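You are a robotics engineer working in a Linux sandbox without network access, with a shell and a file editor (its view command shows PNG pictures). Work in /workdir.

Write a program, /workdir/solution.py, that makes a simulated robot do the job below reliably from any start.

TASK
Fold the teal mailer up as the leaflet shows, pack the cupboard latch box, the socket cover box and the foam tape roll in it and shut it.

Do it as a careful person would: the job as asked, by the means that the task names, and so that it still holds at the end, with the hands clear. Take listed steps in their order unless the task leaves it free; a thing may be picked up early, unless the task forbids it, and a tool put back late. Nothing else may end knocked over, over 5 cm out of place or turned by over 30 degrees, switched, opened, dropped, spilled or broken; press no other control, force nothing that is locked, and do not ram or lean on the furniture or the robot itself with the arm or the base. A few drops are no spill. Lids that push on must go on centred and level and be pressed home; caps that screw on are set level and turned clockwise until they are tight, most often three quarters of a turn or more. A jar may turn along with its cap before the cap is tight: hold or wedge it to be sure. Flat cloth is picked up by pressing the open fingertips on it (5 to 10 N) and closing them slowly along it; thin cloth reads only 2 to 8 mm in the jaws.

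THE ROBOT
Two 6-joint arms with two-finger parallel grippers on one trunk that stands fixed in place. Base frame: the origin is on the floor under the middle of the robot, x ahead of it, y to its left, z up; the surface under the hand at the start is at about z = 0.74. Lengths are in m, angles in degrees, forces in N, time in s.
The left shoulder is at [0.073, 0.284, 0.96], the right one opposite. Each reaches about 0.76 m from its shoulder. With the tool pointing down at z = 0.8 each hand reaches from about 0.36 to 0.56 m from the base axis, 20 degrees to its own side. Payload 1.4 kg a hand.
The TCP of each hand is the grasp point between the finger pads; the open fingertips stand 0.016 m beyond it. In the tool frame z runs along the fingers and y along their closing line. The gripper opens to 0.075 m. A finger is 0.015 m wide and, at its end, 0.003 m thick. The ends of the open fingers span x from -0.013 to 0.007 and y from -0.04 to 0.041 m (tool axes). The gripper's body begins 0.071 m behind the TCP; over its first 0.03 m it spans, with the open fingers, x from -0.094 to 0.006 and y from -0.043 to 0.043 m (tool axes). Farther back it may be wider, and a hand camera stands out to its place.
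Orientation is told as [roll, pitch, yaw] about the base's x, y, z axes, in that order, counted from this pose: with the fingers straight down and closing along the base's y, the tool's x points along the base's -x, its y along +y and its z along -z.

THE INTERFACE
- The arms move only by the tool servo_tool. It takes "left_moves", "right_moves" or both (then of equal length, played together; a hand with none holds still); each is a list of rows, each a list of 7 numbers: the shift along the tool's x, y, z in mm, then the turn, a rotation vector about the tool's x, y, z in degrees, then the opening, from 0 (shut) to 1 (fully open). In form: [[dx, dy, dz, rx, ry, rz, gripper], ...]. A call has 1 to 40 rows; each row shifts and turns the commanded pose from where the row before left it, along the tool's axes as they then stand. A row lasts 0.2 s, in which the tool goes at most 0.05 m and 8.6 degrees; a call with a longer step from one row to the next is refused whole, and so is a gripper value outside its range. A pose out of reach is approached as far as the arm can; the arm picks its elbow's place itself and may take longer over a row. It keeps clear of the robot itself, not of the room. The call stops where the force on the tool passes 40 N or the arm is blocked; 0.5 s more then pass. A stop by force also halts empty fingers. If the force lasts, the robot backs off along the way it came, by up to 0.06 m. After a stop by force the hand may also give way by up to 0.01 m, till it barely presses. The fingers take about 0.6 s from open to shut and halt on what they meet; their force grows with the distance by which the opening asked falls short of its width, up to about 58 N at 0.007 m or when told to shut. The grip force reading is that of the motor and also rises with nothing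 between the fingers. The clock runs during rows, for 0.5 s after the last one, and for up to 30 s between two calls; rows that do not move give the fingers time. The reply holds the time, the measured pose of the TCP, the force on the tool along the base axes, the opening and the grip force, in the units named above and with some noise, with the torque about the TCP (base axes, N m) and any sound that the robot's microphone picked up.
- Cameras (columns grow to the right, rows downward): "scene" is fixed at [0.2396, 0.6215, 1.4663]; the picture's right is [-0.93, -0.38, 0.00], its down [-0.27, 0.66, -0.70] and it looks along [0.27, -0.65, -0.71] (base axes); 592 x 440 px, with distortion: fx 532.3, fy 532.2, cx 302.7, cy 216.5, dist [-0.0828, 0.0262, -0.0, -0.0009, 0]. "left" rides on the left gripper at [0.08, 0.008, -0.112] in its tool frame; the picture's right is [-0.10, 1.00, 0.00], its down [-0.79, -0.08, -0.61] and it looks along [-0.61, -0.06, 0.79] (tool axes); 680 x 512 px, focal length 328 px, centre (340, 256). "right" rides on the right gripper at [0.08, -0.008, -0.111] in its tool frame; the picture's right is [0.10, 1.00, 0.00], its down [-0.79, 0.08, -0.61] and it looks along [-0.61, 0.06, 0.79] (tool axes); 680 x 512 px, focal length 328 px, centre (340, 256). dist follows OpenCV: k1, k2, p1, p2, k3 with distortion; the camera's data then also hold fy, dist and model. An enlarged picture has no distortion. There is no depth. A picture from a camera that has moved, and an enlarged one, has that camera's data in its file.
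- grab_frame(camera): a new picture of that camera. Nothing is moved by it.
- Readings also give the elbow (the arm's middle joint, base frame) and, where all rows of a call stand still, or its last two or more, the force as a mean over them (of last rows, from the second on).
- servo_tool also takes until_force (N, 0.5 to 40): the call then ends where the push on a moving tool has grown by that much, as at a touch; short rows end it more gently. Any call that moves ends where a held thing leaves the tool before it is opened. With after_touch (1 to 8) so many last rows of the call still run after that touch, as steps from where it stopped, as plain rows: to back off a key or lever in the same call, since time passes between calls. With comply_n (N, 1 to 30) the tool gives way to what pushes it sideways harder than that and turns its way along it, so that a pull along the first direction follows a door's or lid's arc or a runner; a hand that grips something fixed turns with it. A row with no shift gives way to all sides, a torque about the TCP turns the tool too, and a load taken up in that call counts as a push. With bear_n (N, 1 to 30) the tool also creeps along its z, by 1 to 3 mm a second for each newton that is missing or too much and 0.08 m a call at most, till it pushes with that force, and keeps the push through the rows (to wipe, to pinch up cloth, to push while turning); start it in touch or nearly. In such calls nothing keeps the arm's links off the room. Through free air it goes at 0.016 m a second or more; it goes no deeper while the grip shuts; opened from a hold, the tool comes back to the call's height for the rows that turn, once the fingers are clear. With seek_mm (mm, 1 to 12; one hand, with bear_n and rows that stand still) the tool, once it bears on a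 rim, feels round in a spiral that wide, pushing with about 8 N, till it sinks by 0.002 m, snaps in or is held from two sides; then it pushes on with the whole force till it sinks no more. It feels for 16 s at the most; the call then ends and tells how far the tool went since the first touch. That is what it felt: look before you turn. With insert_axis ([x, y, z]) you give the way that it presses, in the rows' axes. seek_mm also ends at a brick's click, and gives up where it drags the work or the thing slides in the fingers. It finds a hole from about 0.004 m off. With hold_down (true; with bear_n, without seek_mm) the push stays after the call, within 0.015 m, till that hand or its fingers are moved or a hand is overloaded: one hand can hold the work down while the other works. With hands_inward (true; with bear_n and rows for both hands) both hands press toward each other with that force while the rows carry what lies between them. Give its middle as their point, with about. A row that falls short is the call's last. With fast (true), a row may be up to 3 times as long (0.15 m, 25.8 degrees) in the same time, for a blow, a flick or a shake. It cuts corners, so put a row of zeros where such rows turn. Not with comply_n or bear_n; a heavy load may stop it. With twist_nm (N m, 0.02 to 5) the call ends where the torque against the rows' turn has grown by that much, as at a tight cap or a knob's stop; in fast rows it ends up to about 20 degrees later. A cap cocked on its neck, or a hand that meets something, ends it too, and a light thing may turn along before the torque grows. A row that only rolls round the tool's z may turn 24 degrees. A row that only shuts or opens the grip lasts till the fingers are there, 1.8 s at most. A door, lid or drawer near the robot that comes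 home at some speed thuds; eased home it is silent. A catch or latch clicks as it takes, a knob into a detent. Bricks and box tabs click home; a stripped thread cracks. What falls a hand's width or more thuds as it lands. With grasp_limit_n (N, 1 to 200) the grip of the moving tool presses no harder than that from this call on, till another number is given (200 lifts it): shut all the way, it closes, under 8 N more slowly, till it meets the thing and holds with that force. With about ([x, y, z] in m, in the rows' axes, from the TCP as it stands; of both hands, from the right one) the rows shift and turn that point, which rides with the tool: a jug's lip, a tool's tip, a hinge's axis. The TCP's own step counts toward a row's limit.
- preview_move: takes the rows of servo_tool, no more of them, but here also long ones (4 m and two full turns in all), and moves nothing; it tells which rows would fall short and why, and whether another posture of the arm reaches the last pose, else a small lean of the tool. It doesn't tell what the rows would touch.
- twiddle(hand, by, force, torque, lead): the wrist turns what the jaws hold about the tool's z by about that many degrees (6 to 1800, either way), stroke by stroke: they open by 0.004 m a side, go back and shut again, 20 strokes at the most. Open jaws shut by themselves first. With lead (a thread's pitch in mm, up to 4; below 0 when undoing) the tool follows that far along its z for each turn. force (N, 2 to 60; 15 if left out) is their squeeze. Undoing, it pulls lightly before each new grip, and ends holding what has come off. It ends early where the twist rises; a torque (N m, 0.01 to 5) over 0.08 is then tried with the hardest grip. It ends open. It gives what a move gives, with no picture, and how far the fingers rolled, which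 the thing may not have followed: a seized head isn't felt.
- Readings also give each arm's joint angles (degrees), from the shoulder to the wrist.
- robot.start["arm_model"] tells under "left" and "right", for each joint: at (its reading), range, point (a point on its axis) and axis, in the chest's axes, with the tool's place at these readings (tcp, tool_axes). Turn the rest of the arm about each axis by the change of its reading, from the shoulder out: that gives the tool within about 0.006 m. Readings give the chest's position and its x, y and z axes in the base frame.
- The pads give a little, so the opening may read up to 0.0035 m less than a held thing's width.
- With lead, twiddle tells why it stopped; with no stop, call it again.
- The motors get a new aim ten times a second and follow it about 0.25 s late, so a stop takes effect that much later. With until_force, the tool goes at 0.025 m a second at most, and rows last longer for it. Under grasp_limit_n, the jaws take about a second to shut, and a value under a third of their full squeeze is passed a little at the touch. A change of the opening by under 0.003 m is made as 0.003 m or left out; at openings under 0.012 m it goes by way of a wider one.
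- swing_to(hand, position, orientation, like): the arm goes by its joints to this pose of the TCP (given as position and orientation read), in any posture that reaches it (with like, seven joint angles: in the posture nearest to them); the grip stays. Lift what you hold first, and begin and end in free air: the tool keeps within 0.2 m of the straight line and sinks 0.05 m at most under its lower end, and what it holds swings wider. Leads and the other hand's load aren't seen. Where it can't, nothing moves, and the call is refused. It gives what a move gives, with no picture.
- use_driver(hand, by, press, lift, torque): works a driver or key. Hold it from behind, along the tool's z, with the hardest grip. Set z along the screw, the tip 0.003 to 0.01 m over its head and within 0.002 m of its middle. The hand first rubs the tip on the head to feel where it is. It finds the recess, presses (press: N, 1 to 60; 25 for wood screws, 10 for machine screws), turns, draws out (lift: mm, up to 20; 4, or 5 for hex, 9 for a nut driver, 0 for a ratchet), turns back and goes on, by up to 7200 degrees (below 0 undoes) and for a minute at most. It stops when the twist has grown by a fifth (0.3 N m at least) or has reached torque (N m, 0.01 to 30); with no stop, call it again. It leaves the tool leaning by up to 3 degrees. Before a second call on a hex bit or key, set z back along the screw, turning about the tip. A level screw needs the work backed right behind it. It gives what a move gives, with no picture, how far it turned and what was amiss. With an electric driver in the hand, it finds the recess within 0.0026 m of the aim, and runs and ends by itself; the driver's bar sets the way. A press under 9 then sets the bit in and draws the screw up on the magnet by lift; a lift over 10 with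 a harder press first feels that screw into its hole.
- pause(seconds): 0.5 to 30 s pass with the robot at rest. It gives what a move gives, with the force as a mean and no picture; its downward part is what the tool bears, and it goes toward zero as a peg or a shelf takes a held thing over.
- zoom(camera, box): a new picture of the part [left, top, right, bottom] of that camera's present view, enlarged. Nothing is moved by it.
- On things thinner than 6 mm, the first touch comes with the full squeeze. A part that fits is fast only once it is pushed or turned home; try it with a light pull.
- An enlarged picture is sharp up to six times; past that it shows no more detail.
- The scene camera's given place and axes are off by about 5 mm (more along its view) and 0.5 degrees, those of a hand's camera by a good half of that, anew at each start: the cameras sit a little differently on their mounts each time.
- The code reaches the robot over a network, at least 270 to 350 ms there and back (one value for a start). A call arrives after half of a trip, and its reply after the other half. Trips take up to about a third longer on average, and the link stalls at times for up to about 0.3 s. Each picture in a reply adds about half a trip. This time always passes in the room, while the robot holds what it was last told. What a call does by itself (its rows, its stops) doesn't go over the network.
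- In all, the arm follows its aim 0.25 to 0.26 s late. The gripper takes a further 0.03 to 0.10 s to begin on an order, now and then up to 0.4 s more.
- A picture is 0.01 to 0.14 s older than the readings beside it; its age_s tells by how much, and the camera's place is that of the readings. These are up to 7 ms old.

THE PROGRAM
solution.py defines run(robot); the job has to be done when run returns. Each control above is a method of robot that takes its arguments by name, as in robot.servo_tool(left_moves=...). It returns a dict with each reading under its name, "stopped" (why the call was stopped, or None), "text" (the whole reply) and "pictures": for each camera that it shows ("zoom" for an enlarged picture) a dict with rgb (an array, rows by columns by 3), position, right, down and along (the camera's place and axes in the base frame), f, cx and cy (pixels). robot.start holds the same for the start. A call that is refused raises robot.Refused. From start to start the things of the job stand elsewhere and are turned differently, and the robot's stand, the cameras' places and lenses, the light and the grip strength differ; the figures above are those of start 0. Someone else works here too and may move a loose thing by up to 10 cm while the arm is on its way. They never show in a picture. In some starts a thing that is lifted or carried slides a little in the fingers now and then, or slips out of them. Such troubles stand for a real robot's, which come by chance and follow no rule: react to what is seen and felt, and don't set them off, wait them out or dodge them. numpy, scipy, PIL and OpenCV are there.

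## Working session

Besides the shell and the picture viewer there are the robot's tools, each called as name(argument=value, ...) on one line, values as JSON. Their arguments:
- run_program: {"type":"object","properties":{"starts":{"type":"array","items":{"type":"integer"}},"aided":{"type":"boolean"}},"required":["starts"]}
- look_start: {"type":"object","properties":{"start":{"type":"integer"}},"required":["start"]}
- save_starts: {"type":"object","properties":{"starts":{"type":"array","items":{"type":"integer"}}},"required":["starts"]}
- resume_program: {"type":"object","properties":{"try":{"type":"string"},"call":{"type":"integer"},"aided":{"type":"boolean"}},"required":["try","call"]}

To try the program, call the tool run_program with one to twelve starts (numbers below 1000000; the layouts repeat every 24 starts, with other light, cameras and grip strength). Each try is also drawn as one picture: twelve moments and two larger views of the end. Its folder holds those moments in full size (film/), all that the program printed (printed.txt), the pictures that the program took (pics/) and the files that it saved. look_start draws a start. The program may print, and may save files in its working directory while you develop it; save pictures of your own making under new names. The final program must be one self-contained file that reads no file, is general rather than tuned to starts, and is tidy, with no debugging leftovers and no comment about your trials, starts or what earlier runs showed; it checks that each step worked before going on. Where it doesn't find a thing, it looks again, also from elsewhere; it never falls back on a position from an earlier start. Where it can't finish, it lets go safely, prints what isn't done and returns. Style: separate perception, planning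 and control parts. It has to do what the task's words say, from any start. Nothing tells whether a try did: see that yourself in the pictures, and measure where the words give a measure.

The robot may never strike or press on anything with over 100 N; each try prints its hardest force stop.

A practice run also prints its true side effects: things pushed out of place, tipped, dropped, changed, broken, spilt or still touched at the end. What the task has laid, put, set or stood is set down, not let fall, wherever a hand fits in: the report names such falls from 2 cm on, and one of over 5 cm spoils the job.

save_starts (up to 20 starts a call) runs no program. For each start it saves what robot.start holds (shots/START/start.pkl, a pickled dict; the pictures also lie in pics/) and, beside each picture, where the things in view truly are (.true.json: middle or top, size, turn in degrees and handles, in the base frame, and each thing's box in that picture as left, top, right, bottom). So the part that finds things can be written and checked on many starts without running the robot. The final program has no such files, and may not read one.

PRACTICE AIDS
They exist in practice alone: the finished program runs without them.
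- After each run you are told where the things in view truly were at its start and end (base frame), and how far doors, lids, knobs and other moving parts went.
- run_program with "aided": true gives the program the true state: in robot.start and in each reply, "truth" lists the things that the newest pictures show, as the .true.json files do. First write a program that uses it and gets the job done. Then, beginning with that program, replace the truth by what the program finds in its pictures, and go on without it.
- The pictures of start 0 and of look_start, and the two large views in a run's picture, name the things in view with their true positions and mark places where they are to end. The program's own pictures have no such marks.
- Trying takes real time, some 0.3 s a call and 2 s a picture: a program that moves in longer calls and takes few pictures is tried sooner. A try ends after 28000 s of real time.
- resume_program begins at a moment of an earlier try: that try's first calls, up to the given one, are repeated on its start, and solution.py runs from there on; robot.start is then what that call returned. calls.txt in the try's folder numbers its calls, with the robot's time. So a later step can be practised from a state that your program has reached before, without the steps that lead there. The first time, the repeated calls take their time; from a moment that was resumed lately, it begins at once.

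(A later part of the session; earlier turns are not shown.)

```bash
cd /workdir; cat src/ctl.py; cat src/moves.py
```

```text
# ======================================================================= control

STIFFNESS = np.array([80, 80, 80, 10, 10, 10.0])  # of the joints, N m per radian


class Arm:
    """What is known of one arm. 'Read' poses are the motors', the others are corrected."""

    def __init__(self, start, hand):
        self.hand = hand
        self.kinematics = Kinematics(start, hand)
        self.offsets, self.shift = np.zeros(6), np.zeros(3)
        self.opening, self.contact, self.load = OPEN, np.array(FINGERTIPS), np.zeros((0, 3))
        self.update(start)
        self.resync()
        self.adrift = False
        self.camera = inverse(self.read) @ camera_frame(start["pictures"][hand])

    def update(self, reply):
        rotation = Rotation.from_euler("xyz", reply[f"{self.hand}_orientation"], degrees=True).as_matrix()
        self.angles = np.array(reply[f"{self.hand}_joint angles"])[Kinematics.USED]
        self.width = 1000 * reply[f"{self.hand}_width"]
        self.note(pose(rotation @ FINGERS_DOWN, 1000 * np.array(reply[f"{self.hand}_position"])))

    def note(self, read):
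        self.read = shifted(read, self.shift)
        self.angles = self.kinematics.solve(self.read, self.angles)[0]

    def base_shift(self, offsets, shift):
        """The arm's shift in all: the robot reads its tool's place nearly right in front of the shoulder."""
        forward, ahead = self.kinematics.forward, np.array([0, 20, 90, 70, 90, 0.0])
        return shift + forward(ahead)[:3, 3] - forward(ahead + offsets)[:3, 3]

    def camera_model(self):
        """The camera's present pose as it depends on the arm's errors."""
        angles = self.angles
        return lambda offsets, shift: shifted(self.kinematics.forward(angles + offsets), self.base_shift(offsets, shift)) @ self.camera

    def correct(self, offsets, shift):
        self.offsets, self.shift = offsets, self.base_shift(offsets, shift)
        self.kinematics.move_base(self.shift)
        self.read, self.command = shifted(self.read, self.shift), shifted(self.command, self.shift)
        self.aim = self.kinematics.forward(self.posture + offsets)

    def resync(self):
        """Take the place where the arm has got to as its command, which the robot's own may miss by a little."""
        self.command, self.aim, self.posture, self.push, self.adrift = self.read, self.tool, self.angles, np.zeros(3), True

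    @property
    def tool(self):
        return self.kinematics.forward(self.angles + self.offsets)

    @property
    def lag(self):
        """How far the fingertips are short of their aim."""
        return apply(self.aim, FINGERTIPS) - apply(self.tool, FINGERTIPS)

    def parts(self):
        tool, joints, _ = self.kinematics.chain(self.angles + self.offsets)
        return hand_parts(tool, self.width) + link_parts(joints)

    def levers(self, angles):
        """Motion of the point that pushes, in m for a radian of each joint."""
        tool, points, axes = self.kinematics.chain(angles)
        return np.cross(axes, apply(tool, self.contact) - points) / 1000

    def give(self, direction):
        """How many mm the fingertips yield to a newton along a direction."""
        return 1000 * ((self.levers(self.angles + self.offsets) @ direction) ** 2 / STIFFNESS).sum()

    def aim_at(self, goal, push, opening, contact):
        """Command the pose that takes the tool to a corrected one, with a point of it pushing with a force."""
        angles, miss = self.kinematics.solve(goal, self.posture + self.offsets)
        if miss > 12:
            raise Trouble(f"a pose is out of the {self.hand} arm's reach")
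        self.posture, self.aim, self.push, self.opening, self.contact = angles - self.offsets, goal, push, opening, contact
        self.command = self.kinematics.forward(self.posture + np.degrees(self.levers(angles) @ push / STIFFNESS))
        return self.command, opening

    def commands_to(self, point, count):
        tool, now = self.aim, (self.push, self.opening, self.contact)
        then = (point.push, self.opening if point.opening is None else point.opening, point.contact)
        return [self.aim_at(between(tool, point.tool, share), *(a + share * (b - a) for a, b in zip(now, then)))
                for share in np.linspace(0, 1, count + 1)[1:]]

    def rows_needed(self, point, step):
        """The last few mm down to the table are taken slowly."""
        distance, angle = gap(self.aim, point.tool)
        now, then = (np.vstack(hand_parts(tool, self.opening)[:2])[:, 2].min() - TABLE_Z for tool in (self.aim, point.tool))
        pushing = np.linalg.norm(point.push - self.push) / 3
        return int(np.ceil(max(1, distance / step, pushing + max(angle / 7, (now - then) / 3 * (then < 4)))))


def servo_rows(commands):
    """Rows that lead from the first of these (pose, opening) pairs through the others."""
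    steps = [(inverse(before) @ after, opening) for (before, _), (after, opening) in zip(commands, commands[1:])]
    return [[*map(float, step[:3, 3]), *map(float, rotation_vector(step[:3, :3])), float(np.clip(opening / OPEN, 0, 1))]
            for step, opening in steps]


class Rig:
    """Both arms, moved along paths of corrected poses, and the cameras."""

    def __init__(self, robot, room):
        self.robot, self.room = robot, room
        self.arms = {hand: Arm(robot.start, hand) for hand in HANDS}
        self.mounts = {camera: np.eye(4) for camera in (*HANDS, "scene")}
        self.scene = {key: value for key, value in robot.start["pictures"]["scene"].items() if key != "rgb"}
        self.clicks = 0

    def __getitem__(self, hand):
        return self.arms[hand]

    def take(self, reply):
        for arm in self.arms.values():
            arm.update(reply)
        self.clicks += sum(line.count("click") for line in reply["text"].splitlines() if "heard" in line)
        return reply

    def send(self, rows, **options):
        for first in range(0, len(next(iter(rows.values()))), 40):
            moves = {f"{hand}_moves": part[first:first + 40] for hand, part in rows.items()}
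            try:
                reply = self.take(self.robot.servo_tool(**moves, **options))
            except self.robot.Refused:
                reply = None
            if reply and reply["stopped"]:
                for arm in self.arms.values():
                    arm.resync()
                raise Trouble(f"a move was stopped: {reply['stopped']}")
            if not reply or "out of reach" in reply["text"]:
                for hand in rows:
                    self[hand].resync()
                    self.anchor(hand)
                raise Trouble("a move fell short")

    def anchor(self, hand):
        """Give the command on record as an absolute pose: the rows, which are all relative, then count from it again."""
        arm = self[hand]
        orientation = Rotation.from_matrix(arm.command[:3, :3] @ FINGERS_DOWN.T).as_euler("xyz", degrees=True)
        try:
            reply = self.robot.swing_to(hand=hand, position=((arm.command[:3, 3] - arm.shift) / 1000).tolist(),
                                        orientation=orientation.tolist(), like=np.insert(arm.posture, 2, 0).tolist())
        except self.robot.Refused:
            reply = None
        arm.adrift = False
        if not reply or self.take(reply)["stopped"]:
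            arm.resync()

    def draft(self, paths, step, shares):
        """The arms as they will be after these paths, played with a share of their pushes, and their commands on the way."""
        arms = {hand: copy.copy(self[hand]) for hand in paths}
        commands = {hand: [(arm.command, arm.opening)] for hand, arm in arms.items()}
        for index in range(max(map(len, paths.values()))):
            points = {hand: path[min(index, len(path) - 1)] for hand, path in paths.items()}
            points = {hand: point._replace(push=shares[hand] * np.array(point.push)) for hand, point in points.items()}
            count = max(arms[hand].rows_needed(point, step) for hand, point in points.items())
            for hand, point in points.items():
                commands[hand] += arms[hand].commands_to(point, count)
        return arms, commands

    def falling_short(self, commands):
        """The hands whose commands the robot would not follow to the end."""
        moves = {f"{hand}_moves": servo_rows(part[:-1:len(part) // 40 + 1] + part[-1:]) for hand, part in commands.items()}
        text = self.robot.preview_move(**moves)["text"]
        return [hand for hand in commands if f"{hand} hand would fall short" in text]

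    def move(self, paths, step=35.0, rest=0, **options):
        """Play paths together (hand: poses or waypoints), at most step mm a row, and then so many still rows.

        A push commands a pose well beyond the real one; it is eased where the robot would not accept that pose.
        """
        paths = {hand: [point if isinstance(point, Waypoint) else Waypoint(point) for point in path] for hand, path in paths.items()}
        shares = dict.fromkeys(paths, 1.0)
        for _ in range(8):
            arms, commands = self.draft(paths, step, shares)
            short = self.falling_short(commands)
            if not short:
                for hand, arm in arms.items():
                    vars(self[hand]).update(vars(arm), adrift=arm.adrift or shares[hand] < 1)
                return self.send({hand: servo_rows(part + part[-1:] * rest) for hand, part in commands.items()}, **options)
            if not any(np.any(point.push) for hand in short for point in paths[hand]):
                break
            shares.update({hand: 0.87 * shares[hand] for hand in short})
        raise Trouble(f"the {short[0]} arm would meet the robot or a joint's end")

    def grip(self, hand, opening, limit=200):
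        self[hand].opening = opening
        self.send({hand: [[0.0] * 6 + [float(opening / OPEN)]]}, grasp_limit_n=limit)
        return self[hand].width

    def wait(self, seconds):
        self.take(self.robot.pause(seconds=seconds))

    def obstacle(self, hand):
        """The other arm, as something to measure distances from."""
        return cKDTree(np.vstack(self[other(hand)].parts()))

    def swing(self, hand, angles, opening=None):
        """Go to a posture through free air."""
        arm = self[hand]
        arm.opening = arm.opening if opening is None else opening
        self.move({hand: list(map(arm.kinematics.forward, plan_route(arm, angles, self.room, self.obstacle(hand))))}, step=45)
        if arm.adrift or np.any(np.greater(gap(arm.command, arm.read), (6.5, 1.6))):
            self.anchor(hand)

    def travel(self, hand, tool, opening=None):
        angles = posture_for(self[hand], tool, slack=0.5)
        if angles is None:
            raise Trouble(f"a pose is out of the {hand} arm's reach")
        self.swing(hand, angles, opening)

    def rest(self, *hands):
        for hand in hands or HANDS:
            if gap(self[hand].aim, standby(hand))[0] > 5:
                self.travel(hand, standby(hand))

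    def view(self, camera, around=None):
        """A new view; the scene camera's is enlarged if a point and a radius around it are given."""
        if around:
            local = apply(inverse(camera_frame(self.scene)), around[0])
            middle = local[:2] / local[2] * self.scene["f"] + (self.scene["cx"], self.scene["cy"])
            half = np.array([1, 0.75]) * around[1] / local[2] * self.scene["f"]
            limit = 2 * np.array([self.scene["cx"], self.scene["cy"]]) - 24
            box = [*np.clip(middle - half, 0, limit - half), *np.clip(middle + half, half, limit)]
            picture = self.robot.zoom(camera=camera, box=[int(edge) for edge in box])["pictures"]["zoom"]
        else:
            picture = self.robot.grab_frame(camera=camera)["pictures"][camera]
        frame, doubt = camera_frame(picture), (1.5, 0.1)
        if camera in HANDS:
            arm = self[camera]
            arm.note(frame @ inverse(arm.camera))
            frame, doubt = arm.tool @ arm.camera, np.array([1.0, 0.25]) * (1 + np.linalg.norm(arm.push) / 6)
        parts = [part for hand, arm in self.arms.items() for index, part in enumerate(arm.parts())
                 if hand != camera or index in SEEN_BY_OWN_CAMERA]
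        return View(picture, frame @ self.mounts[camera], doubt, parts)


# ======================================================================= planning: the folding moves
# Paths are in the mailer's frame and written for the left hand.

FRONT, SIDE, BACK = 90.0, 0.0, -90.0  # yaws at which the hand's closing line points outward
FLAT = Mailer([0, 0, 0])


def moved_by(point, shift):
    return Waypoint(shifted(point.tool, shift), opening=point.opening)


def on_panel(mailer, name, point):
    """A point of the flat blank as it is carried by its panel, and the normal of the panel's inner face."""
    frame = mailer.local[PANEL[name]]
    return apply(frame, point), frame[:3, 2]


class Stroke:
    """The outer fingertip at work in an upright plane through the mailer, pointing inward by tilt."""

    def __init__(self, yaw, aside, tilt, opening=0.0):
        self.plane, self.aside, self.rotation, self.opening = turn("z", yaw), aside, lean(0, -tilt), opening

    def at(self, out, height, inward=0.0, down=0.0):
        tool = pose(self.plane) @ fingertip((self.aside, out, height), self.rotation, self.opening / 2)
        return Waypoint(tool, self.plane @ (0, -inward, -down), self.opening)

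    def arc(self, hinge, radius, angle, onward=0.0, squeeze=0.0, down=0.0):
        """On a panel that is folded up by angle, pushing it onward and toward its hinge."""
        cos, sin = cos_sin(angle)
        return self.at(hinge + radius * cos, radius * sin, squeeze * cos + onward * sin, squeeze * sin - onward * cos + down)


def base_hold(spot, rotation, force):
    over, on = fingertip((*spot, 15), rotation), fingertip((*spot, 2), rotation)
    return [Waypoint(backed(over, 105), opening=0), Waypoint(over), Waypoint(on), Waypoint(on, (0, 0, -force))]


def top_hold():
    over, near, on = (fingertip((-15, 87.5, z), turn("z", 10) @ lean(0, -55)) for z in (95, 82, 76))
    return [Waypoint(shifted(over, (0, 62, 25)), opening=0), Waypoint(over), Waypoint(near), Waypoint(on), Waypoint(on, (0, -3, -20))]


HOLDS = {"from the lid's side": base_hold((12, 25), lean(-90, -15, -28), 24),
         "from the front": base_hold((-18, -15), lean(90, 10, 20), 20),
         "inside": base_hold((7, 38), turn("x", -8) @ lean(0, 0, 31), 26),
         "on the side wall": top_hold()}


def lift_front(aside):
    """The front wall's edge rides up on a finger pad that is pressed against it: way in, lift, way out."""
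    pad, under = Stroke(FRONT, aside, 14, 40), Stroke(FRONT, aside, 35, 40)
    return ([pad.at(138, 60), pad.at(138, 10)],
            [pad.at(137, 0, 0, 5), pad.at(126, 0, 0, 5), pad.at(124, 0, 8, 5), pad.at(121, 0, 16, 5), pad.at(121, 0, 16)]
            + [pad.arc(HALF_X, 67, angle, min(5, 0.27 * angle) + 1.5, 16) for angle in (10, 18, 26, 36)],
            [pad.at(113, 36), pad.at(140, 30), under.at(142, 15)])


def hook_front():
    under = Stroke(FRONT, -30, 35, 40)
    return ([under.at(142, 15), under.at(140, 2), under.at(120, 2)]
            + [under.arc(HALF_X, 60, angle, min(3, 0.2 * angle)) for angle in (12, 30, 45, 60)]
            + [under.arc(HALF_X, 60, 40), under.at(135, 40)])


def fold_front():
    tip = Stroke(FRONT, -25, 48)
    return ([tip.at(140, 30), tip.at(135, 10)]
            + [tip.arc(HALF_X, 58, angle, min(3.5, 0.1 * angle)) for angle in np.linspace(10, 130, 9)],
            [tip.arc(HALF_X, 60, angle) for angle in (110, 90, 65)] + [tip.at(120, 70), tip.at(110, 130)])


def lift_edge(yaw, aside, hinge, edge, squeeze, top):
    """The same for a long run of panels; it ends with the shut fingers before the lifted edge."""
    pad, tip = Stroke(yaw, aside, 12, 40), Stroke(yaw, aside, 55)
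    radius = edge - hinge - 2.5
    cos, sin = cos_sin(top)
    return ([pad.at(edge + 12, 60), pad.at(edge + 12, 10)],
            [pad.at(edge + 11, 0, 0, 5), pad.at(edge, 0, 0, 5), pad.at(edge - 1, 0, squeeze + 2, 5), pad.at(edge - 1, 0, squeeze)]
            + [pad.arc(hinge, radius - 0.3 * angle, angle, 1.5, squeeze) for angle in np.linspace(5, top, 5)],
            [pad.at(hinge + radius * cos + 10, radius * sin - 12), pad.at(edge + 24, radius * sin - 20), tip.at(edge + 24, 30)])


def lift_lid(aside):
    return lift_edge(BACK, aside, HALF_X, LID_END, 7, 29)


def lift_strip(aside):
    return lift_edge(SIDE, aside, HALF_Y, STRIP_END, 6, 25)


def swing_lid():
    """The lid goes up by its flap, which bends the back wall so far that the fingers can get behind it: swing, way out."""
    tip, low = Stroke(BACK, -10, 55), Stroke(BACK, -10, 70)
    return ([tip.at(320, 30), tip.at(312, 7), tip.at(290, 7)] + [tip.arc(HALF_X, 224, angle, 1) for angle in range(5, 96, 10)],
            [tip.arc(HALF_X, 224, angle) for angle in (80, 60, 42)] + [low.at(215, 70)])


def fold_back():
    """Fold, way out."""
    low = Stroke(BACK, -10, 70)
    return ([low.at(215, 70), low.at(135, 32)]
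            + [low.arc(HALF_X, 58, angle, min(3.5, 0.1 * (angle - 30))) for angle in (35, 50, 65, 80, 95, 112)],
            [low.arc(HALF_X, 58, 85), low.at(105, 45)])


def overfold(yaw, top):
    """One wall is bent far inward while the other hand braces the wall opposite.

    Each part is the path of this hand and of the other: way in, both walls inward, this one alone, way out.
    """
    this, steep, that = Stroke(yaw, -10, 70), Stroke(yaw, -10, 63), Stroke(-yaw, -10, 70)
    return [[[tip.at(105, 45)] for tip in (this, that)],
            [[tip.arc(HALF_X, 58, angle, min(3.5, 0.07 * (angle - 60))) for angle in (70, 85, 100, 115, 128)] for tip in (this, that)],
            [[this.arc(HALF_X, 58, 128, 2, down=3)] * 4 + [steep.arc(HALF_X, 58, a, 2, down=8 + (a - 140) / 6) for a in (140, 152, top)],
             [that.arc(HALF_X, radius, angle) for radius, angle in ((58, 110), (50, 90), (40, 70), (40, 45))]],
            [[this.arc(HALF_X, 58, 130, 1)] + [this.arc(HALF_X, 58, angle) for angle in (110, 90, 70)] + [this.at(105, 45)],
             [that.arc(HALF_X, 40, 45), that.arc(HALF_X, 50, 60)] + [that.arc(HALF_X, 58, 60)] * 2 + [that.at(105, 45)]]]


def wall_pinches(mailer):
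    """Tool poses on the front wall, for either hand."""
    return [fingertip(on_panel(mailer, "front", (-96, -28 * sign, CARD / 2))[0], lean(90 * sign, 0, 90 - mailer["front"]))
            for sign in (1, -1)]


def fold_ear(mailer, wall, top):
    """Way in, fold, way out."""
    name, front = f"left {wall} ear", wall == "front"

    def at(angle, force=0.0, off=0.0):
        point, normal = on_panel(mailer.but({name: angle}), name, (-74 if front else 74, 131, -4 - off))
        point[2] = np.interp(angle, (30, 90, 147), (19, 24, 20))
        yaw = np.interp(angle, (0, 90, 145), (10, 15, 22) if front else (3, 18, 35))
        return Waypoint(fingertip(point, turn("z", yaw) @ lean(0, -62)), force * normal, 0)

    first = min(0, mailer[name])
    start = at(first, off=25 if front else 14)
    return ([moved_by(start, (0, 55, 25)), start],
            [at(angle, min(2.7, 0.15 * (angle - first))) for angle in np.linspace(first, top, 11)],
            [at(angle) for angle in (top - 20, top - 40, 85)] + [moved_by(at(70), (0, 30, 5)), moved_by(at(70), (0, 70, 25))])


def straighten(wall):
    """A nudge from behind that stands the front or the back wall upright: way in, nudge, way out."""
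    sign, yaw, touch, clear = (-1, 15, 8, 38) if wall == "front" else (1, 0, 7, 78)

    def at(off, y, z, push=0.0):
        return Waypoint(fingertip((sign * (HALF_X + off), y, z), turn("z", yaw) @ lean(0, -60)), (-sign * push, 0, 0), 0)

    return ([at(clear, 150, 65), at(clear, 80, 48)], [at(touch + 15, 80, 48, 1), at(touch, 80, 48, 3)],
            [at(touch + 25, 80, 48), at(touch + 30, 150, 65)])


def on_strip(outer, rolled, radius, height):
    top = min(0.7 * rolled, 88)
    folds = {"left outer": outer, "left top": top, "left inner": rolled - top}
    return on_panel(FLAT.but(folds), "left inner", (0, 173.2 + radius, height))


def swing_strip(slope):
    """The jaws take the edge, which stands at a slope over the hinge, and swing the strip up taut: way in, swing, way out."""
    def at(angle, opening, radius=134, pull=0.0):
        cos, sin = cos_sin(angle)
        rotation = turn("x", -min(62, 90 - angle)) @ lean(0, 0, 18)
        tool = fingertip((-12, HALF_Y + radius * cos, radius * sin), rotation, opening / 2)
        return Waypoint(tool, (0, pull * cos, pull * sin), opening)

    under, taken = max(3, slope - 8), max(26, slope + 2)
    return ([at(under + 7, 45, 180), at(under - 0.5, 45, 165), at(under, 45), at((under + taken) / 2, 45), at(taken, 12)],
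            [at(angle, 0, pull=np.interp(angle, (40, 80), (5, 1.5))) for angle in np.linspace(taken + 2, 86, 8)],
            [at(angle, 0) for angle in (70, 55)] + [at(50, 30), at(48, 30, 185)])


def raise_strip(outer):
    """From under the slanting strip until the outer wall stands; the jaws open on the way."""
    def at(angle, radius=13, force=2.0):
        tilt, opening = np.interp(angle, (40, 60, 88), (60, 55, 45)), np.interp(angle, (50, 88), (0, 60))
        point, normal = on_strip(angle, 0, radius, -3)
        return Waypoint(fingertip(point, turn("x", -tilt) @ lean(0, 0, angle / 6), -opening / 2), force * normal, opening)

    first = min(outer - 16, 40)
    return [at(first, 100, 0), at(first, force=0)] + [at(angle) for angle in (30, 40, 50, 60, 70, 80, 88) if angle > first]


def rolling(rolled):
    """The inner finger has rolled the strip so far over and down; the outer one comes to lie on the outer wall.

    The finger begins close to the creases, so that the first of them is the first to give way.
    """
    tilt = np.interp(rolled, (0, 40, 90, 120, 150, 175), (45, 42, 32, 18, 8, 0))
    radius = np.interp(rolled, (0, 40, 60, 100, 150), (13, 16, 25, 44, 52))
    point, normal = on_strip(91, rolled, radius, -1)
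    point[0] = np.interp(rolled, (100, 160), (0, 26))
    outside = HALF_Y + CARD / 2 + np.interp(rolled, (40, 70, 100, 130, 170, 180), (40, 20, 5, 2, 0, -1.4))
    opening = min(OPEN, (outside - point[1]) / cos_sin(tilt)[0])
    rotation = turn("x", -tilt) @ lean(0, 0, np.interp(rolled, (0, 90, 160), (15, 33, 42)))
    return Waypoint(fingertip(point, rotation, -opening / 2), 130 / (radius + 7) * normal * (0, rolled < 100, 1), opening)


def roll_strip(begun=0):
    return [rolling(rolled) for rolled in (0, 20, 40, 55, *range(70, 181, 10)) if rolled >= begun]


def straddle_strip(outer):
    """The open fingers go astride a strip that has sprung back, and the outer one stands its wall up again."""
    def at(angle, force):
        point, normal = on_panel(FLAT.but({"left outer": angle}), "left outer", (0, HALF_Y + 48, 0))
        rotation = turn("x", -np.interp(angle, (40, 91), (60, 40))) @ lean(0, 0, 30)
        return Waypoint(fingertip(point, rotation, OPEN / 2), force * normal, OPEN)

    first = at(outer - 10, 0)
    return [first._replace(tool=backed(first.tool, 70)), first] + [at(angle, 2) for angle in np.linspace(outer, 91, 5)]


def press_strip(opening, force=0.0, above=0.0):
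    """The jaws guide the rolled wall while the edge of the palm bears on its top."""
    rotation = lean(0, 0, 42)
    tool = pose(rotation, (-36, HALF_Y + CARD / 2 - opening / 2, WALL + CARD + above) - rotation @ PALM_EDGE)
    return Waypoint(tool, (0, 0, -force), opening, PALM_EDGE)


def packing_path(level):
    """A thing that is held squarely goes in from the side, clear of the lid, and down onto a level: way in, lowering."""
    def at(x, y, z):
        return Waypoint(fingertip((x, y, z + GRASP_HEIGHT), lean(-90, 0, 3)))

    return ([at(-25, 150, 105), at(-15, 0, 95), at(2, 0, 85)],
            [at(2, 0, level + 10), at(2, 0, level), at(2, 0, level)._replace(push=(0, 0, -2))])


OVER_TRAY = Waypoint(fingertip((-8, 20, 95), lean(-90, 0, 3)))


def lid_frame(mailer, angle=None):
    """Takes points of the lid as it stands upright on the upright back wall to where they are."""
    mailer = mailer if angle is None else mailer.but({"lid": angle})
    return mailer.local[PANEL["lid"]] @ inverse(FLAT.but({"back": 90}).local[PANEL["lid"]])


FLAP_HINGE = np.array([HALF_X, 0, CARD / 2 + WALL + LID])


def lid_pinch(mailer):
    return lid_frame(mailer) @ fingertip((HALF_X, 62, 148), lean(90, -52))


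def flap_pinch(mailer):
    return lid_frame(mailer) @ about(FLAP_HINGE, "y", -mailer["flap"]) @ fingertip(FLAP_HINGE + (0, 58, 42), lean(90, -55))


def behind_flap(mailer, angle, off=0.0):
    """The shut fingers behind the tuck flap, with a push of 1 N."""
    frame, (cos, sin) = lid_frame(mailer), cos_sin(angle)
    off += CARD / 2 + 14 * np.tan(np.radians(max(0, 30 - angle)))
    point = apply(frame, FLAP_HINGE + (off * cos - 52 * sin, 25, 52 * cos + off * sin))
    return Waypoint(fingertip(point, lean(0, 0, 35), 0, np.interp(angle, (60, 130), (6, 3))), frame[:3, :3] @ (-cos, 0, -sin), 0)


def fold_wing(mailer, top):
    """One finger sweeps the wing round; the other then closes on the lid's back: way in, fold, way out."""
    frame = lid_frame(mailer)

    def at(angle, force=0.0, off=0.0):
        cos, sin = cos_sin(angle)
        off += CARD / 2 + 18 * np.tan(np.radians(max(0, 20 - angle)))
        x = HALF_X - 46 * sin + off * cos + np.interp(angle, (70, 110), (3, 0))
        opening = min(OPEN, HALF_X + 2 - x) if angle > 90 else OPEN
        tool = frame @ fingertip((x, 82.2 + 46 * cos + off * sin, 130), lean(90, -52), opening / 2, 4)
        return Waypoint(tool, frame[:3, :3] @ (-force * cos, -force * sin, 0), opening)

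    return ([moved_by(at(0, off=15), (0, 50, 20)), at(0, off=15)],
            [at(angle, np.interp(angle, (0, 15, 100, 140), (0, 2.5, 2.5, 0))) for angle in (*range(0, 151, 15), 160, top)],
            [at(angle) for angle in (145, 130, 110, 90, 75)] + [moved_by(at(75), (0, 60, 25))])


def astride_lid(mailer, lid, flap, force, opening=None):
    """One finger bends the flap inward with that force; the other lies on the lid's back unless the opening is given."""
    frame, (cos, sin) = lid_frame(mailer, lid), cos_sin(flap)
    pitch = np.interp(lid, (5, 35, 60), (3, 8, 26))
    rotation = lean(-90, -np.interp(lid, (5, 40), (22, 5)), pitch)
    point = apply(frame, FLAP_HINGE + (CARD / 2 * cos - 47 * sin, -10, 47 * cos + CARD / 2 * sin))
    push = frame[:3, :3] @ (-force * cos, 0, -force * sin)
    if opening is None:
        opening = (apply(frame, FLAP_HINGE + (CARD / 2, 0, 0)) - point) @ frame[:3, 0] / (rotation[:, 1] @ frame[:3, 0]) + 2
        push = push - frame[:3, 0] * np.interp(lid, (10, 30), (0.5, 1.5))
    return Waypoint(fingertip(point, rotation, -opening / 2 - np.interp(flap + lid - pitch, (80, 110), (3, 0)), 5), push, opening)


def on_lid(mailer, lid, radius):
    """The rear finger on the lid's back, with a push of 1 N."""
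    frame = lid_frame(mailer, lid)
    rotation = lean(-90, -5, np.interp(lid, (62, 66, 76, 90), (26, 15, 2, -4)))
    return Waypoint(fingertip(apply(frame, (HALF_X + CARD / 2, -10, CARD / 2 + WALL + radius)), rotation, 32.5, 5), -frame[:3, 0], 65)
```

```bash
cd /workdir; cat dev/mock.py dev/wrap.py dev/e1.py dev/dbg.py dev/build.py
```

```text
"""offline check of solution.py with a kinematic robot: python3 dev/mock.py START... | ck RUNPREFIX k"""
import sys,pickle,json,os,glob,numpy as np,cv2,types,zlib,base64
M=types.ModuleType('sol'); sys.modules['sol']=M; G=M.__dict__; G['MOCK']=True; exec(compile(open('solution.py').read(),'solution.py','exec'),G); globals().update({k:v for k,v in G.items() if not k.startswith('__')})
EDGE=[170,290,330,240,220,280,220,190,200,210,210,220,330,140,160,190,170,170,300,220,210,220,220,270]
QUIET='-q' in sys.argv; args=[a for a in sys.argv[1:] if a!='-q']
class Mock:
    class Refused(Exception): pass
    def __init__(s,st):
        s.st=st; s.start=pickle.load(open(f'shots/{st}/start.pkl','rb')); t=json.load(open(f'shots/{st}/pics/000_scene.true.json')); s.T={x['name']:x for x in (t if isinstance(t,list) else t['things'])}; s.t=0; s.w={h:75 for h in HANDS}; s.first=dict(s.start)
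    def reply(s,text=''):
        r={'stopped':None,'text':text,'time':round(s.t,1)}
        for h in HANDS:
            a=G['JOB'].rig[h]; T=shifted(a.kinematics.forward(a.posture),-a.shift)
            r[h+'_position']=T[:3,3]/1000; r[h+'_orientation']=Rotation.from_matrix(T[:3,:3]@FINGERS_DOWN).as_euler('xyz',degrees=True); r[h+'_joint angles']=np.insert(a.posture,2,0); r[h+'_width']=(49 if G['STEP'] in(2,11) and a.opening==0 else a.opening)/1000
        return r
    def preview_move(s,**k): assert all(len(m)<=40 for m in k.values()); s.t+=.4; return {'text':'ok'}
    def swing_to(s,**k): s.t+=1; return s.reply()
    def pause(s,seconds): s.t+=seconds; return s.reply()
    def servo_tool(s,left_moves=None,right_moves=None,**k):
        R={h:m for h,m in(('left',left_moves),('right',right_moves)) if m}; n=len(next(iter(R.values()))); s.t+=n*.2+.9; text=''
        for h,m in R.items():
            if any(np.linalg.norm(r[:3])>50 or np.linalg.norm(r[3:6])>8.6 for r in m): print('   !!! ROW TOO LONG',h,G['STEP'])
            a=G['JOB'].rig[h]
            if G['STEP'] in(9,10) and a.contact[2]<-70 and a.push[2]<-10 and G['JOB'].rig.clicks<2*(G['STEP']-8): text='heard: click, click'
        return s.reply(text)
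_row=Arm.aim_at; low={}
def row(a,goal,push,opening,c):
    r=_row(a,goal,push,opening,c); job=G['JOB']; o=job.rig[other(a.hand)]; q=a.posture+a.offsets; T,J,_=a.kinematics.chain(q); To,Jo,_=o.kinematics.chain(o.posture+o.offsets)
    P=np.vstack(hand_parts(T,opening)+link_parts(J)[1:]); Q=np.vstack(hand_parts(To,o.opening)+link_parts(Jo)[1:]); m=np.minimum(a.posture-a.kinematics.limits[:,0],a.kinematics.limits[:,1]-a.posture)
    B=np.vstack(hand_parts(T,opening)[2:]); items=[i.distance(P) for i in job.handler.items if i.place is not None and G['STEP'] not in(2,11) and i.place[2,3]<741]
    for k,v,lim in (('arms',cKDTree(Q).query(P)[0].min(),15),(f'J{m.argmin()+1}',m.min(),3),('elbow',q[2],25),('miss',-gap(T,goal)[0],-2),('stand',np.maximum(P[:,0]-165,P[:,2]-900).min(),0),('body',B[:,2].min()-740,8),('item',min(items+[99]),12)):
        if v<lim: key=(G['STEP'],a.hand[0],k); low[key]=min(low.get(key,99),round(v))
    return r
Arm.aim_at=row
def prepare(job,first):
    if first: return first
    m=G['ROBOT']._r; t=m.T['teal mailer']; room=job.rig.room; room.mailer=Mailer([t['centre'][0]*1000,t['centre'][1]*1000,t['yaw']+90]); p=m.first['pictures']['scene']
    room.table=Table([View(p,camera_frame(p),(1,1),[q for a in job.rig.arms.values() for q in a.parts()])],room.mailer); room.table.front=EDGE[m.st]+8; room.table.left=max(room.table.left,490); room.table.right=min(room.table.right,-490)
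    for i in job.handler.items: t=m.T[i.name]; i.place=on_table(t['centre'][0]*1000,t['centre'][1]*1000,t['yaw'])
    G['STEP']=0; job.rig.rest(); return 2
def snap(bench,hand):
    if bench.mailer['back']==4: bench.room.mailer=bench.mailer.but({'back':4.1})
G['PREPARE']=prepare; G['SNAP']=snap
if QUIET: G['say']=lambda *a,loud=False: print('  ',G['ROBOT'].last['time'],*a) if loud else None
if args[0]=='ck':
    for f in sorted(glob.glob(f'runs/{args[1]}*/ck_{args[2]}.pkl')):
        c=pickle.load(open(f,'rb')); G['CKPT']=base64.b64encode(zlib.compress(pickle.dumps([c]))); m=Mock(0); job=G['Loader']; G['ROBOT']=None; G['JOB']=G['Loader'](G['io'].BytesIO(c['job'])).load(); G['STEP']=0; m.t=c['time']; m.start=m.reply(); low.clear(); print(f); G['run'](m); print(low)
else:
    for st in map(int,args): low.clear(); G['CKPT']=''; print('start',st); G['run'](Mock(st)); print('  ',' '.join(f'{k[0]}{k[1]}:{k[2]}={v}' for k,v in low.items()))


# ---- dev wrapper
import pickle, base64, time, traceback, zlib, io
np.set_printoptions(linewidth=200, suppress=True, precision=1)
MOCK = globals().get('MOCK', False); FALLBACK = True; LOOKS = []; VIEWS = []; LINES = []; CALLS = {}; PEEK = (); JOB = None
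def say(*a, loud=False):
    line = f"{ROBOT.last['time']:.0f} " + ' '.join(map(str, a)); LINES.append(line)
    if loud or MOCK: print(line)
class Proxy:
    def __init__(self, robot, n=0): self._r = robot; self.n = n; self.start = robot.start; self.Refused = robot.Refused; self.last = robot.start; self.truth = {t['name']: t for t in robot.start.get('truth', [])}; self.fresh = {}
    def __getattr__(self, k):
        f = getattr(self._r, k)
        def g(**a):
            r = f(**a); self.n += 1; self.last = r if 'time' in r else self.last
            if not MOCK and k in ('servo_tool', 'pause', 'swing_to'): CALLS[self.n] = dict(args=a, reply={x: y for x, y in r.items() if x not in ('pictures', 'truth')}, arms=JOB and {h: dict(command=m.command, aim=m.aim, push=m.push, posture=m.posture, shift=m.shift) for h, m in JOB.rig.arms.items()})
            if k in ('grab_frame', 'zoom'):
                T = {t['name']: t for t in r.get('truth', [])}; self.truth.update(T); self.fresh.update(T)
            elif k == 'preview_move' and 'short' in r['text']: say('  preview', self.n, r['text'][:150])
            elif k in ('servo_tool', 'swing_to'):
                extra = [l for l in r.get('text', '').split('\n') if l and not l.startswith(('left_', 'right_', 'left joints', 'right joints', 'chest', 'time', 'stops so far'))]
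                if extra: say('  ~', self.n, ' | '.join(extra)[:200])
            return r
        return g
_vinit = View.__init__
def vinit(self, picture, frame, doubt, parts):
    _vinit(self, picture, frame, doubt, parts); self.id = len(VIEWS)
    VIEWS.append(dict(picture={k: v for k, v in picture.items() if k != 'rgb'}, frame=frame, doubt=doubt, robot_depth=np.float16(self.robot_depth), time=ROBOT.last['time'], n=ROBOT.n))
View.__init__ = vinit
NAMES = {'front wall': 'front', 'back wall': 'back', 'lid': 'lid', 'tuck flap': 'flap'}
def short(n): n = n.replace('teal mailer ', ''); return NAMES.get(n, n.replace(' wall top', ' top').replace(' wall', '').replace(' lid wing', ' wing'))
def abbr(n): return n if ' ' not in n else ''.join(w[0] for w in n.split()).upper()
def true_values(T):
    out = {short(n): t['now'] for n, t in T.items() if 'now' in t and n.startswith('teal')}; m = T.get('teal mailer')
    if m:
        yaw = m['yaw'] + 90; ax = [np.degrees(np.arctan2(t['axis'][1], t['axis'][0])) + d for n, d in (('left outer wall', 0), ('right outer wall', 180), ('front wall', -90), ('back wall', 90)) for t in [T.get('teal mailer ' + n)] if t]
        out.update(x=m['centre'][0] * 1000, y=m['centre'][1] * 1000, yaw=yaw + np.sum([wrap(a - yaw) for a in ax if abs(wrap(a - yaw)) < 2]) / (1 + len(ax)))
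    return out
def fmt(d, p=0): return ' '.join(f'{abbr(k)}={v:.{p}f}' for k, v in d.items())
_look = Bench.look; _Trouble = Trouble.__init__
def tinit(self, *a): _Trouble(self, *a); say('TROUBLE', ROBOT.n, *a, loud=True)
Trouble.__init__ = tinit
_more = Bench.more_views
def more(self, hand):
    for i, v in enumerate(_more(self, hand)):
        if i == 5 and FALLBACK and ROBOT.fresh: return
        yield v
Bench.more_views = more
def look(self, hand, least=2):
    if MOCK: self.spans = {}; return SNAP(self, hand)
    ROBOT.fresh = {}; rec = dict(step=STEP, first=len(VIEWS), guess=self.mailer.values, doubt=self.doubt(), spans=dict(self.spans), least=least, hand=hand); ok = True; t0 = time.process_time()
    try: _look(self, hand, least)
    except Trouble:
        ok = False
        if not (FALLBACK and ROBOT.fresh): raise
    finally:
        T = true_values(ROBOT.fresh); rec.update(last=len(VIEWS), estimate=self.mailer.values, ok=ok, truth=T, cpu=time.process_time() - t0); LOOKS.append(rec)
    err = {k: self.mailer[k] - v if k in 'xy' else wrap(self.mailer[k] - v) for k, v in T.items()}
    bad = {k: e for k, e in err.items() if abs(e) > {'x': 4, 'y': 4, 'yaw': 2}.get(k, 4)}
    say(f"look#{len(LOOKS)-1} n{ROBOT.n} {hand[0]}{rec['last']-rec['first']} {rec['cpu']:.1f}s", self.mailer.values[:3].round(), fmt({k: T.get(k, self.mailer[k]) for k in rec['spans']}), *(['ERR', fmt(bad)] if bad else []))
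    if FALLBACK and T and (not ok or any(abs(e) > {'x': 8, 'y': 8, 'yaw': 4}.get(k, 7) for k, e in err.items())):
        say('  fallback', loud=False); self.room.mailer = self.mailer.but({k: v for k, v in T.items() if not ok or k in bad}); self.spans = {}
Bench.look = look
_sight = Handler.sight
def sight(self, item, hand, radius=150.0):
    if MOCK: return True
    ROBOT.fresh = {}; ok = _sight(self, item, hand, radius); t = ROBOT.fresh.get(item.name)
    say('sight', f'v{len(VIEWS)-1}', item.name[:6], ok, item.place[:2, 3].round(), round(heading(item.place)), *(['err', (item.place[:2, 3] - np.array(t['centre'][:2]) * 1000).round(), 0 if item.round else round((heading(item.place) - t['yaw'] + 90) % 180 - 90), 'z', t['centre'][2]] if t else []))
    return ok
Handler.sight = sight
def peek(cam, label='', keys=None):
    ROBOT.fresh = {}; JOB.rig.view(cam, (apply(JOB.rig.room.mailer.place, (20, 0, 60)), 200)) if cam == 'scene' else JOB.rig.view(cam); T = true_values(ROBOT.fresh)
    say(f'  peek v{len(VIEWS)-1}', label, fmt({k: T[k] for k in keys if k in T}, 1) if keys else fmt({k: v for k, v in T.items() if abs(v) > 1.5}))
_grip = Rig.grip
def grip(self, hand, opening, limit=200):
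    w = _grip(self, hand, opening, limit)
    if opening == 0 and not MOCK: say('  grip', hand, round(w, 1))
    if PEEK and STEP in PEEK and not MOCK: peek(hand)
    return w
Rig.grip = grip
_anchor = Rig.anchor
def anchor(self, hand):
    a = self[hand]; g = np.round(gap(a.command, a.read), 1); f = a.adrift; _anchor(self, hand); say('  anchor', ROBOT.n, hand[0], f, g, '->', np.round(gap(a.command, a.read), 1), a.adrift)
Rig.anchor = anchor
_move = Rig.move
def move(self, paths, *a, **k):
    _move(self, paths, *a, **k)
    for h in paths:
        lag = self[h].lag
        if np.linalg.norm(lag) > 9 and not MOCK and self.room.mailer:
            I = inverse(self.room.mailer.place); say('  lag', ROBOT.n, h[0], 'at', apply(I @ self[h].aim, (0, 0, TIP)).round(), 'short by', (I[:3, :3] @ lag).round())
Rig.move = move
class Saver(pickle.Pickler):
    def persistent_id(self, o): return 'ROBOT' if isinstance(o, Proxy) else o.__name__ if isinstance(o, type) and o.__module__ == Job.__module__ and globals().get(o.__name__) is o else None
class Loader(pickle.Unpickler):
    def persistent_load(self, k): return globals()[k]
def checkpoint(job, name):
    if MOCK: return
    job.rig.wait(0.5); b = io.BytesIO(); Saver(b).dump(job)
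    pickle.dump(dict(job=b.getvalue(), n=ROBOT.n, time=ROBOT.last['time'], lp=ROBOT.last['left_position'], next=name), open(f'ck_{name}.pkl', 'wb')); say('CK', name, ROBOT.n)
def begin(robot):
    global ROBOT
    if not CKPT: ROBOT = Proxy(robot); return Job(ROBOT), 0
    ck = min(pickle.loads(zlib.decompress(base64.b64decode(CKPT))), key=lambda c: abs(c['time'] - robot.start['time']) + 100 * np.abs(np.array(c['lp']) - robot.start['left_position']).sum())
    ROBOT = Proxy(robot, ck['n']); job = Loader(io.BytesIO(ck['job'])).load(); job.rig.take(robot.start)
    for a in job.rig.arms.values(): vars(a).setdefault('contact', np.array(FINGERTIPS))
    return job, ck['next']
def steps(robot, last=99, before=None, after=None):
    global STEP, JOB
    job, first = begin(robot); JOB = job
    if MOCK: first = PREPARE(job, first)
    try:
        for STEP, (what, step) in list(enumerate(job.steps()))[first:last + 1]:
            say('==', STEP, what)
            if before: before(job, STEP)
            job.attempt(step); checkpoint(job, STEP + 1)
            if STEP == 0 and 'teal mailer' in ROBOT.truth: T = true_values(ROBOT.truth); say('blank err', [round(float(wrap(job.rig.room.mailer[k] - T[k])), 1) for k in ('x', 'y', 'yaw')])
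        if after: after(job)
        say('DONE', loud=True)
    except Exception as e: say('FAILED in', STEP, '' if isinstance(e, Trouble) else traceback.format_exc()[-700:], loud=True)
    if not MOCK:
        open('log.txt', 'w').write('\n'.join(LINES) + '\n'); pickle.dump(dict(calls=CALLS, views=VIEWS, looks=LOOKS, truth=ROBOT.truth), open('log.pkl', 'wb'))
_play = Bench.play
def play(self, paths, *a, **k):
    h = list(paths)[0]
    _play(self, paths, *a, **k)
    if MOCK: return
    label = f'n{ROBOT.n} w={self.rig[h].width:.1f}/{self.rig[h].opening:.0f} P={np.linalg.norm(self.rig[h].push):.0f} tip={apply(inverse(self.mailer.place) @ self.rig[h].tool, FINGERTIPS).round()}'
    if STEP in (9, 10) and paths[h][-1].contact == PALM_EDGE:
        if self.rig.clicks < 2 * (STEP - 8): peek(h, label, [f'{h} {p}' for p in ('outer', 'top', 'inner', 'front ear', 'back ear')] + ['front', 'back'])
    elif STEP == 14 and h not in self.holds: peek(h, label, ['lid', 'flap', 'left wing', 'right wing', 'front', 'back'])
    elif STEP == 5 and len(paths[h]) in (13, 4) and self.spans.get('flap'): peek(h, label, ['back', 'lid', 'flap'])
Bench.play = play
def run(robot):
    steps(robot)
def run(robot):
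    _t=Trouble.__init__
    def t(s,*a): _t(s,*a); traceback.print_stack(limit=7)
    Trouble.__init__=t
    steps(robot,7)
"""python3 dev/build.py exp.py [RUNPREFIX:k ...]"""
import sys,glob,pickle,base64,py_compile,os,zlib
ck=''
if len(sys.argv)>2:
    cks=[]
    for spec in sys.argv[2:]:
        run,k=spec.split(':')
        for f in sorted(glob.glob(f'runs/{run}/ck_{k}.pkl') or glob.glob(f'runs/{run}*/ck_{k}.pkl')):
            c=pickle.load(open(f,'rb')); cks.append(c); print(f.split('/')[1],'call',c['n'])
    ck=base64.b64encode(zlib.compress(pickle.dumps(cks))).decode()
src=''.join(open(f'src/{n}.py').read() for n in ('geo','model','see','plan','moves','push','ctl','job') if os.path.exists(f'src/{n}.py'))
if sys.argv[1]!='final': src+=f'CKPT={ck!r}\n'+open('dev/wrap.py').read()+open('dev/'+sys.argv[1]).read()
open('solution.py','w').write(src); py_compile.compile('solution.py',doraise=True)
```

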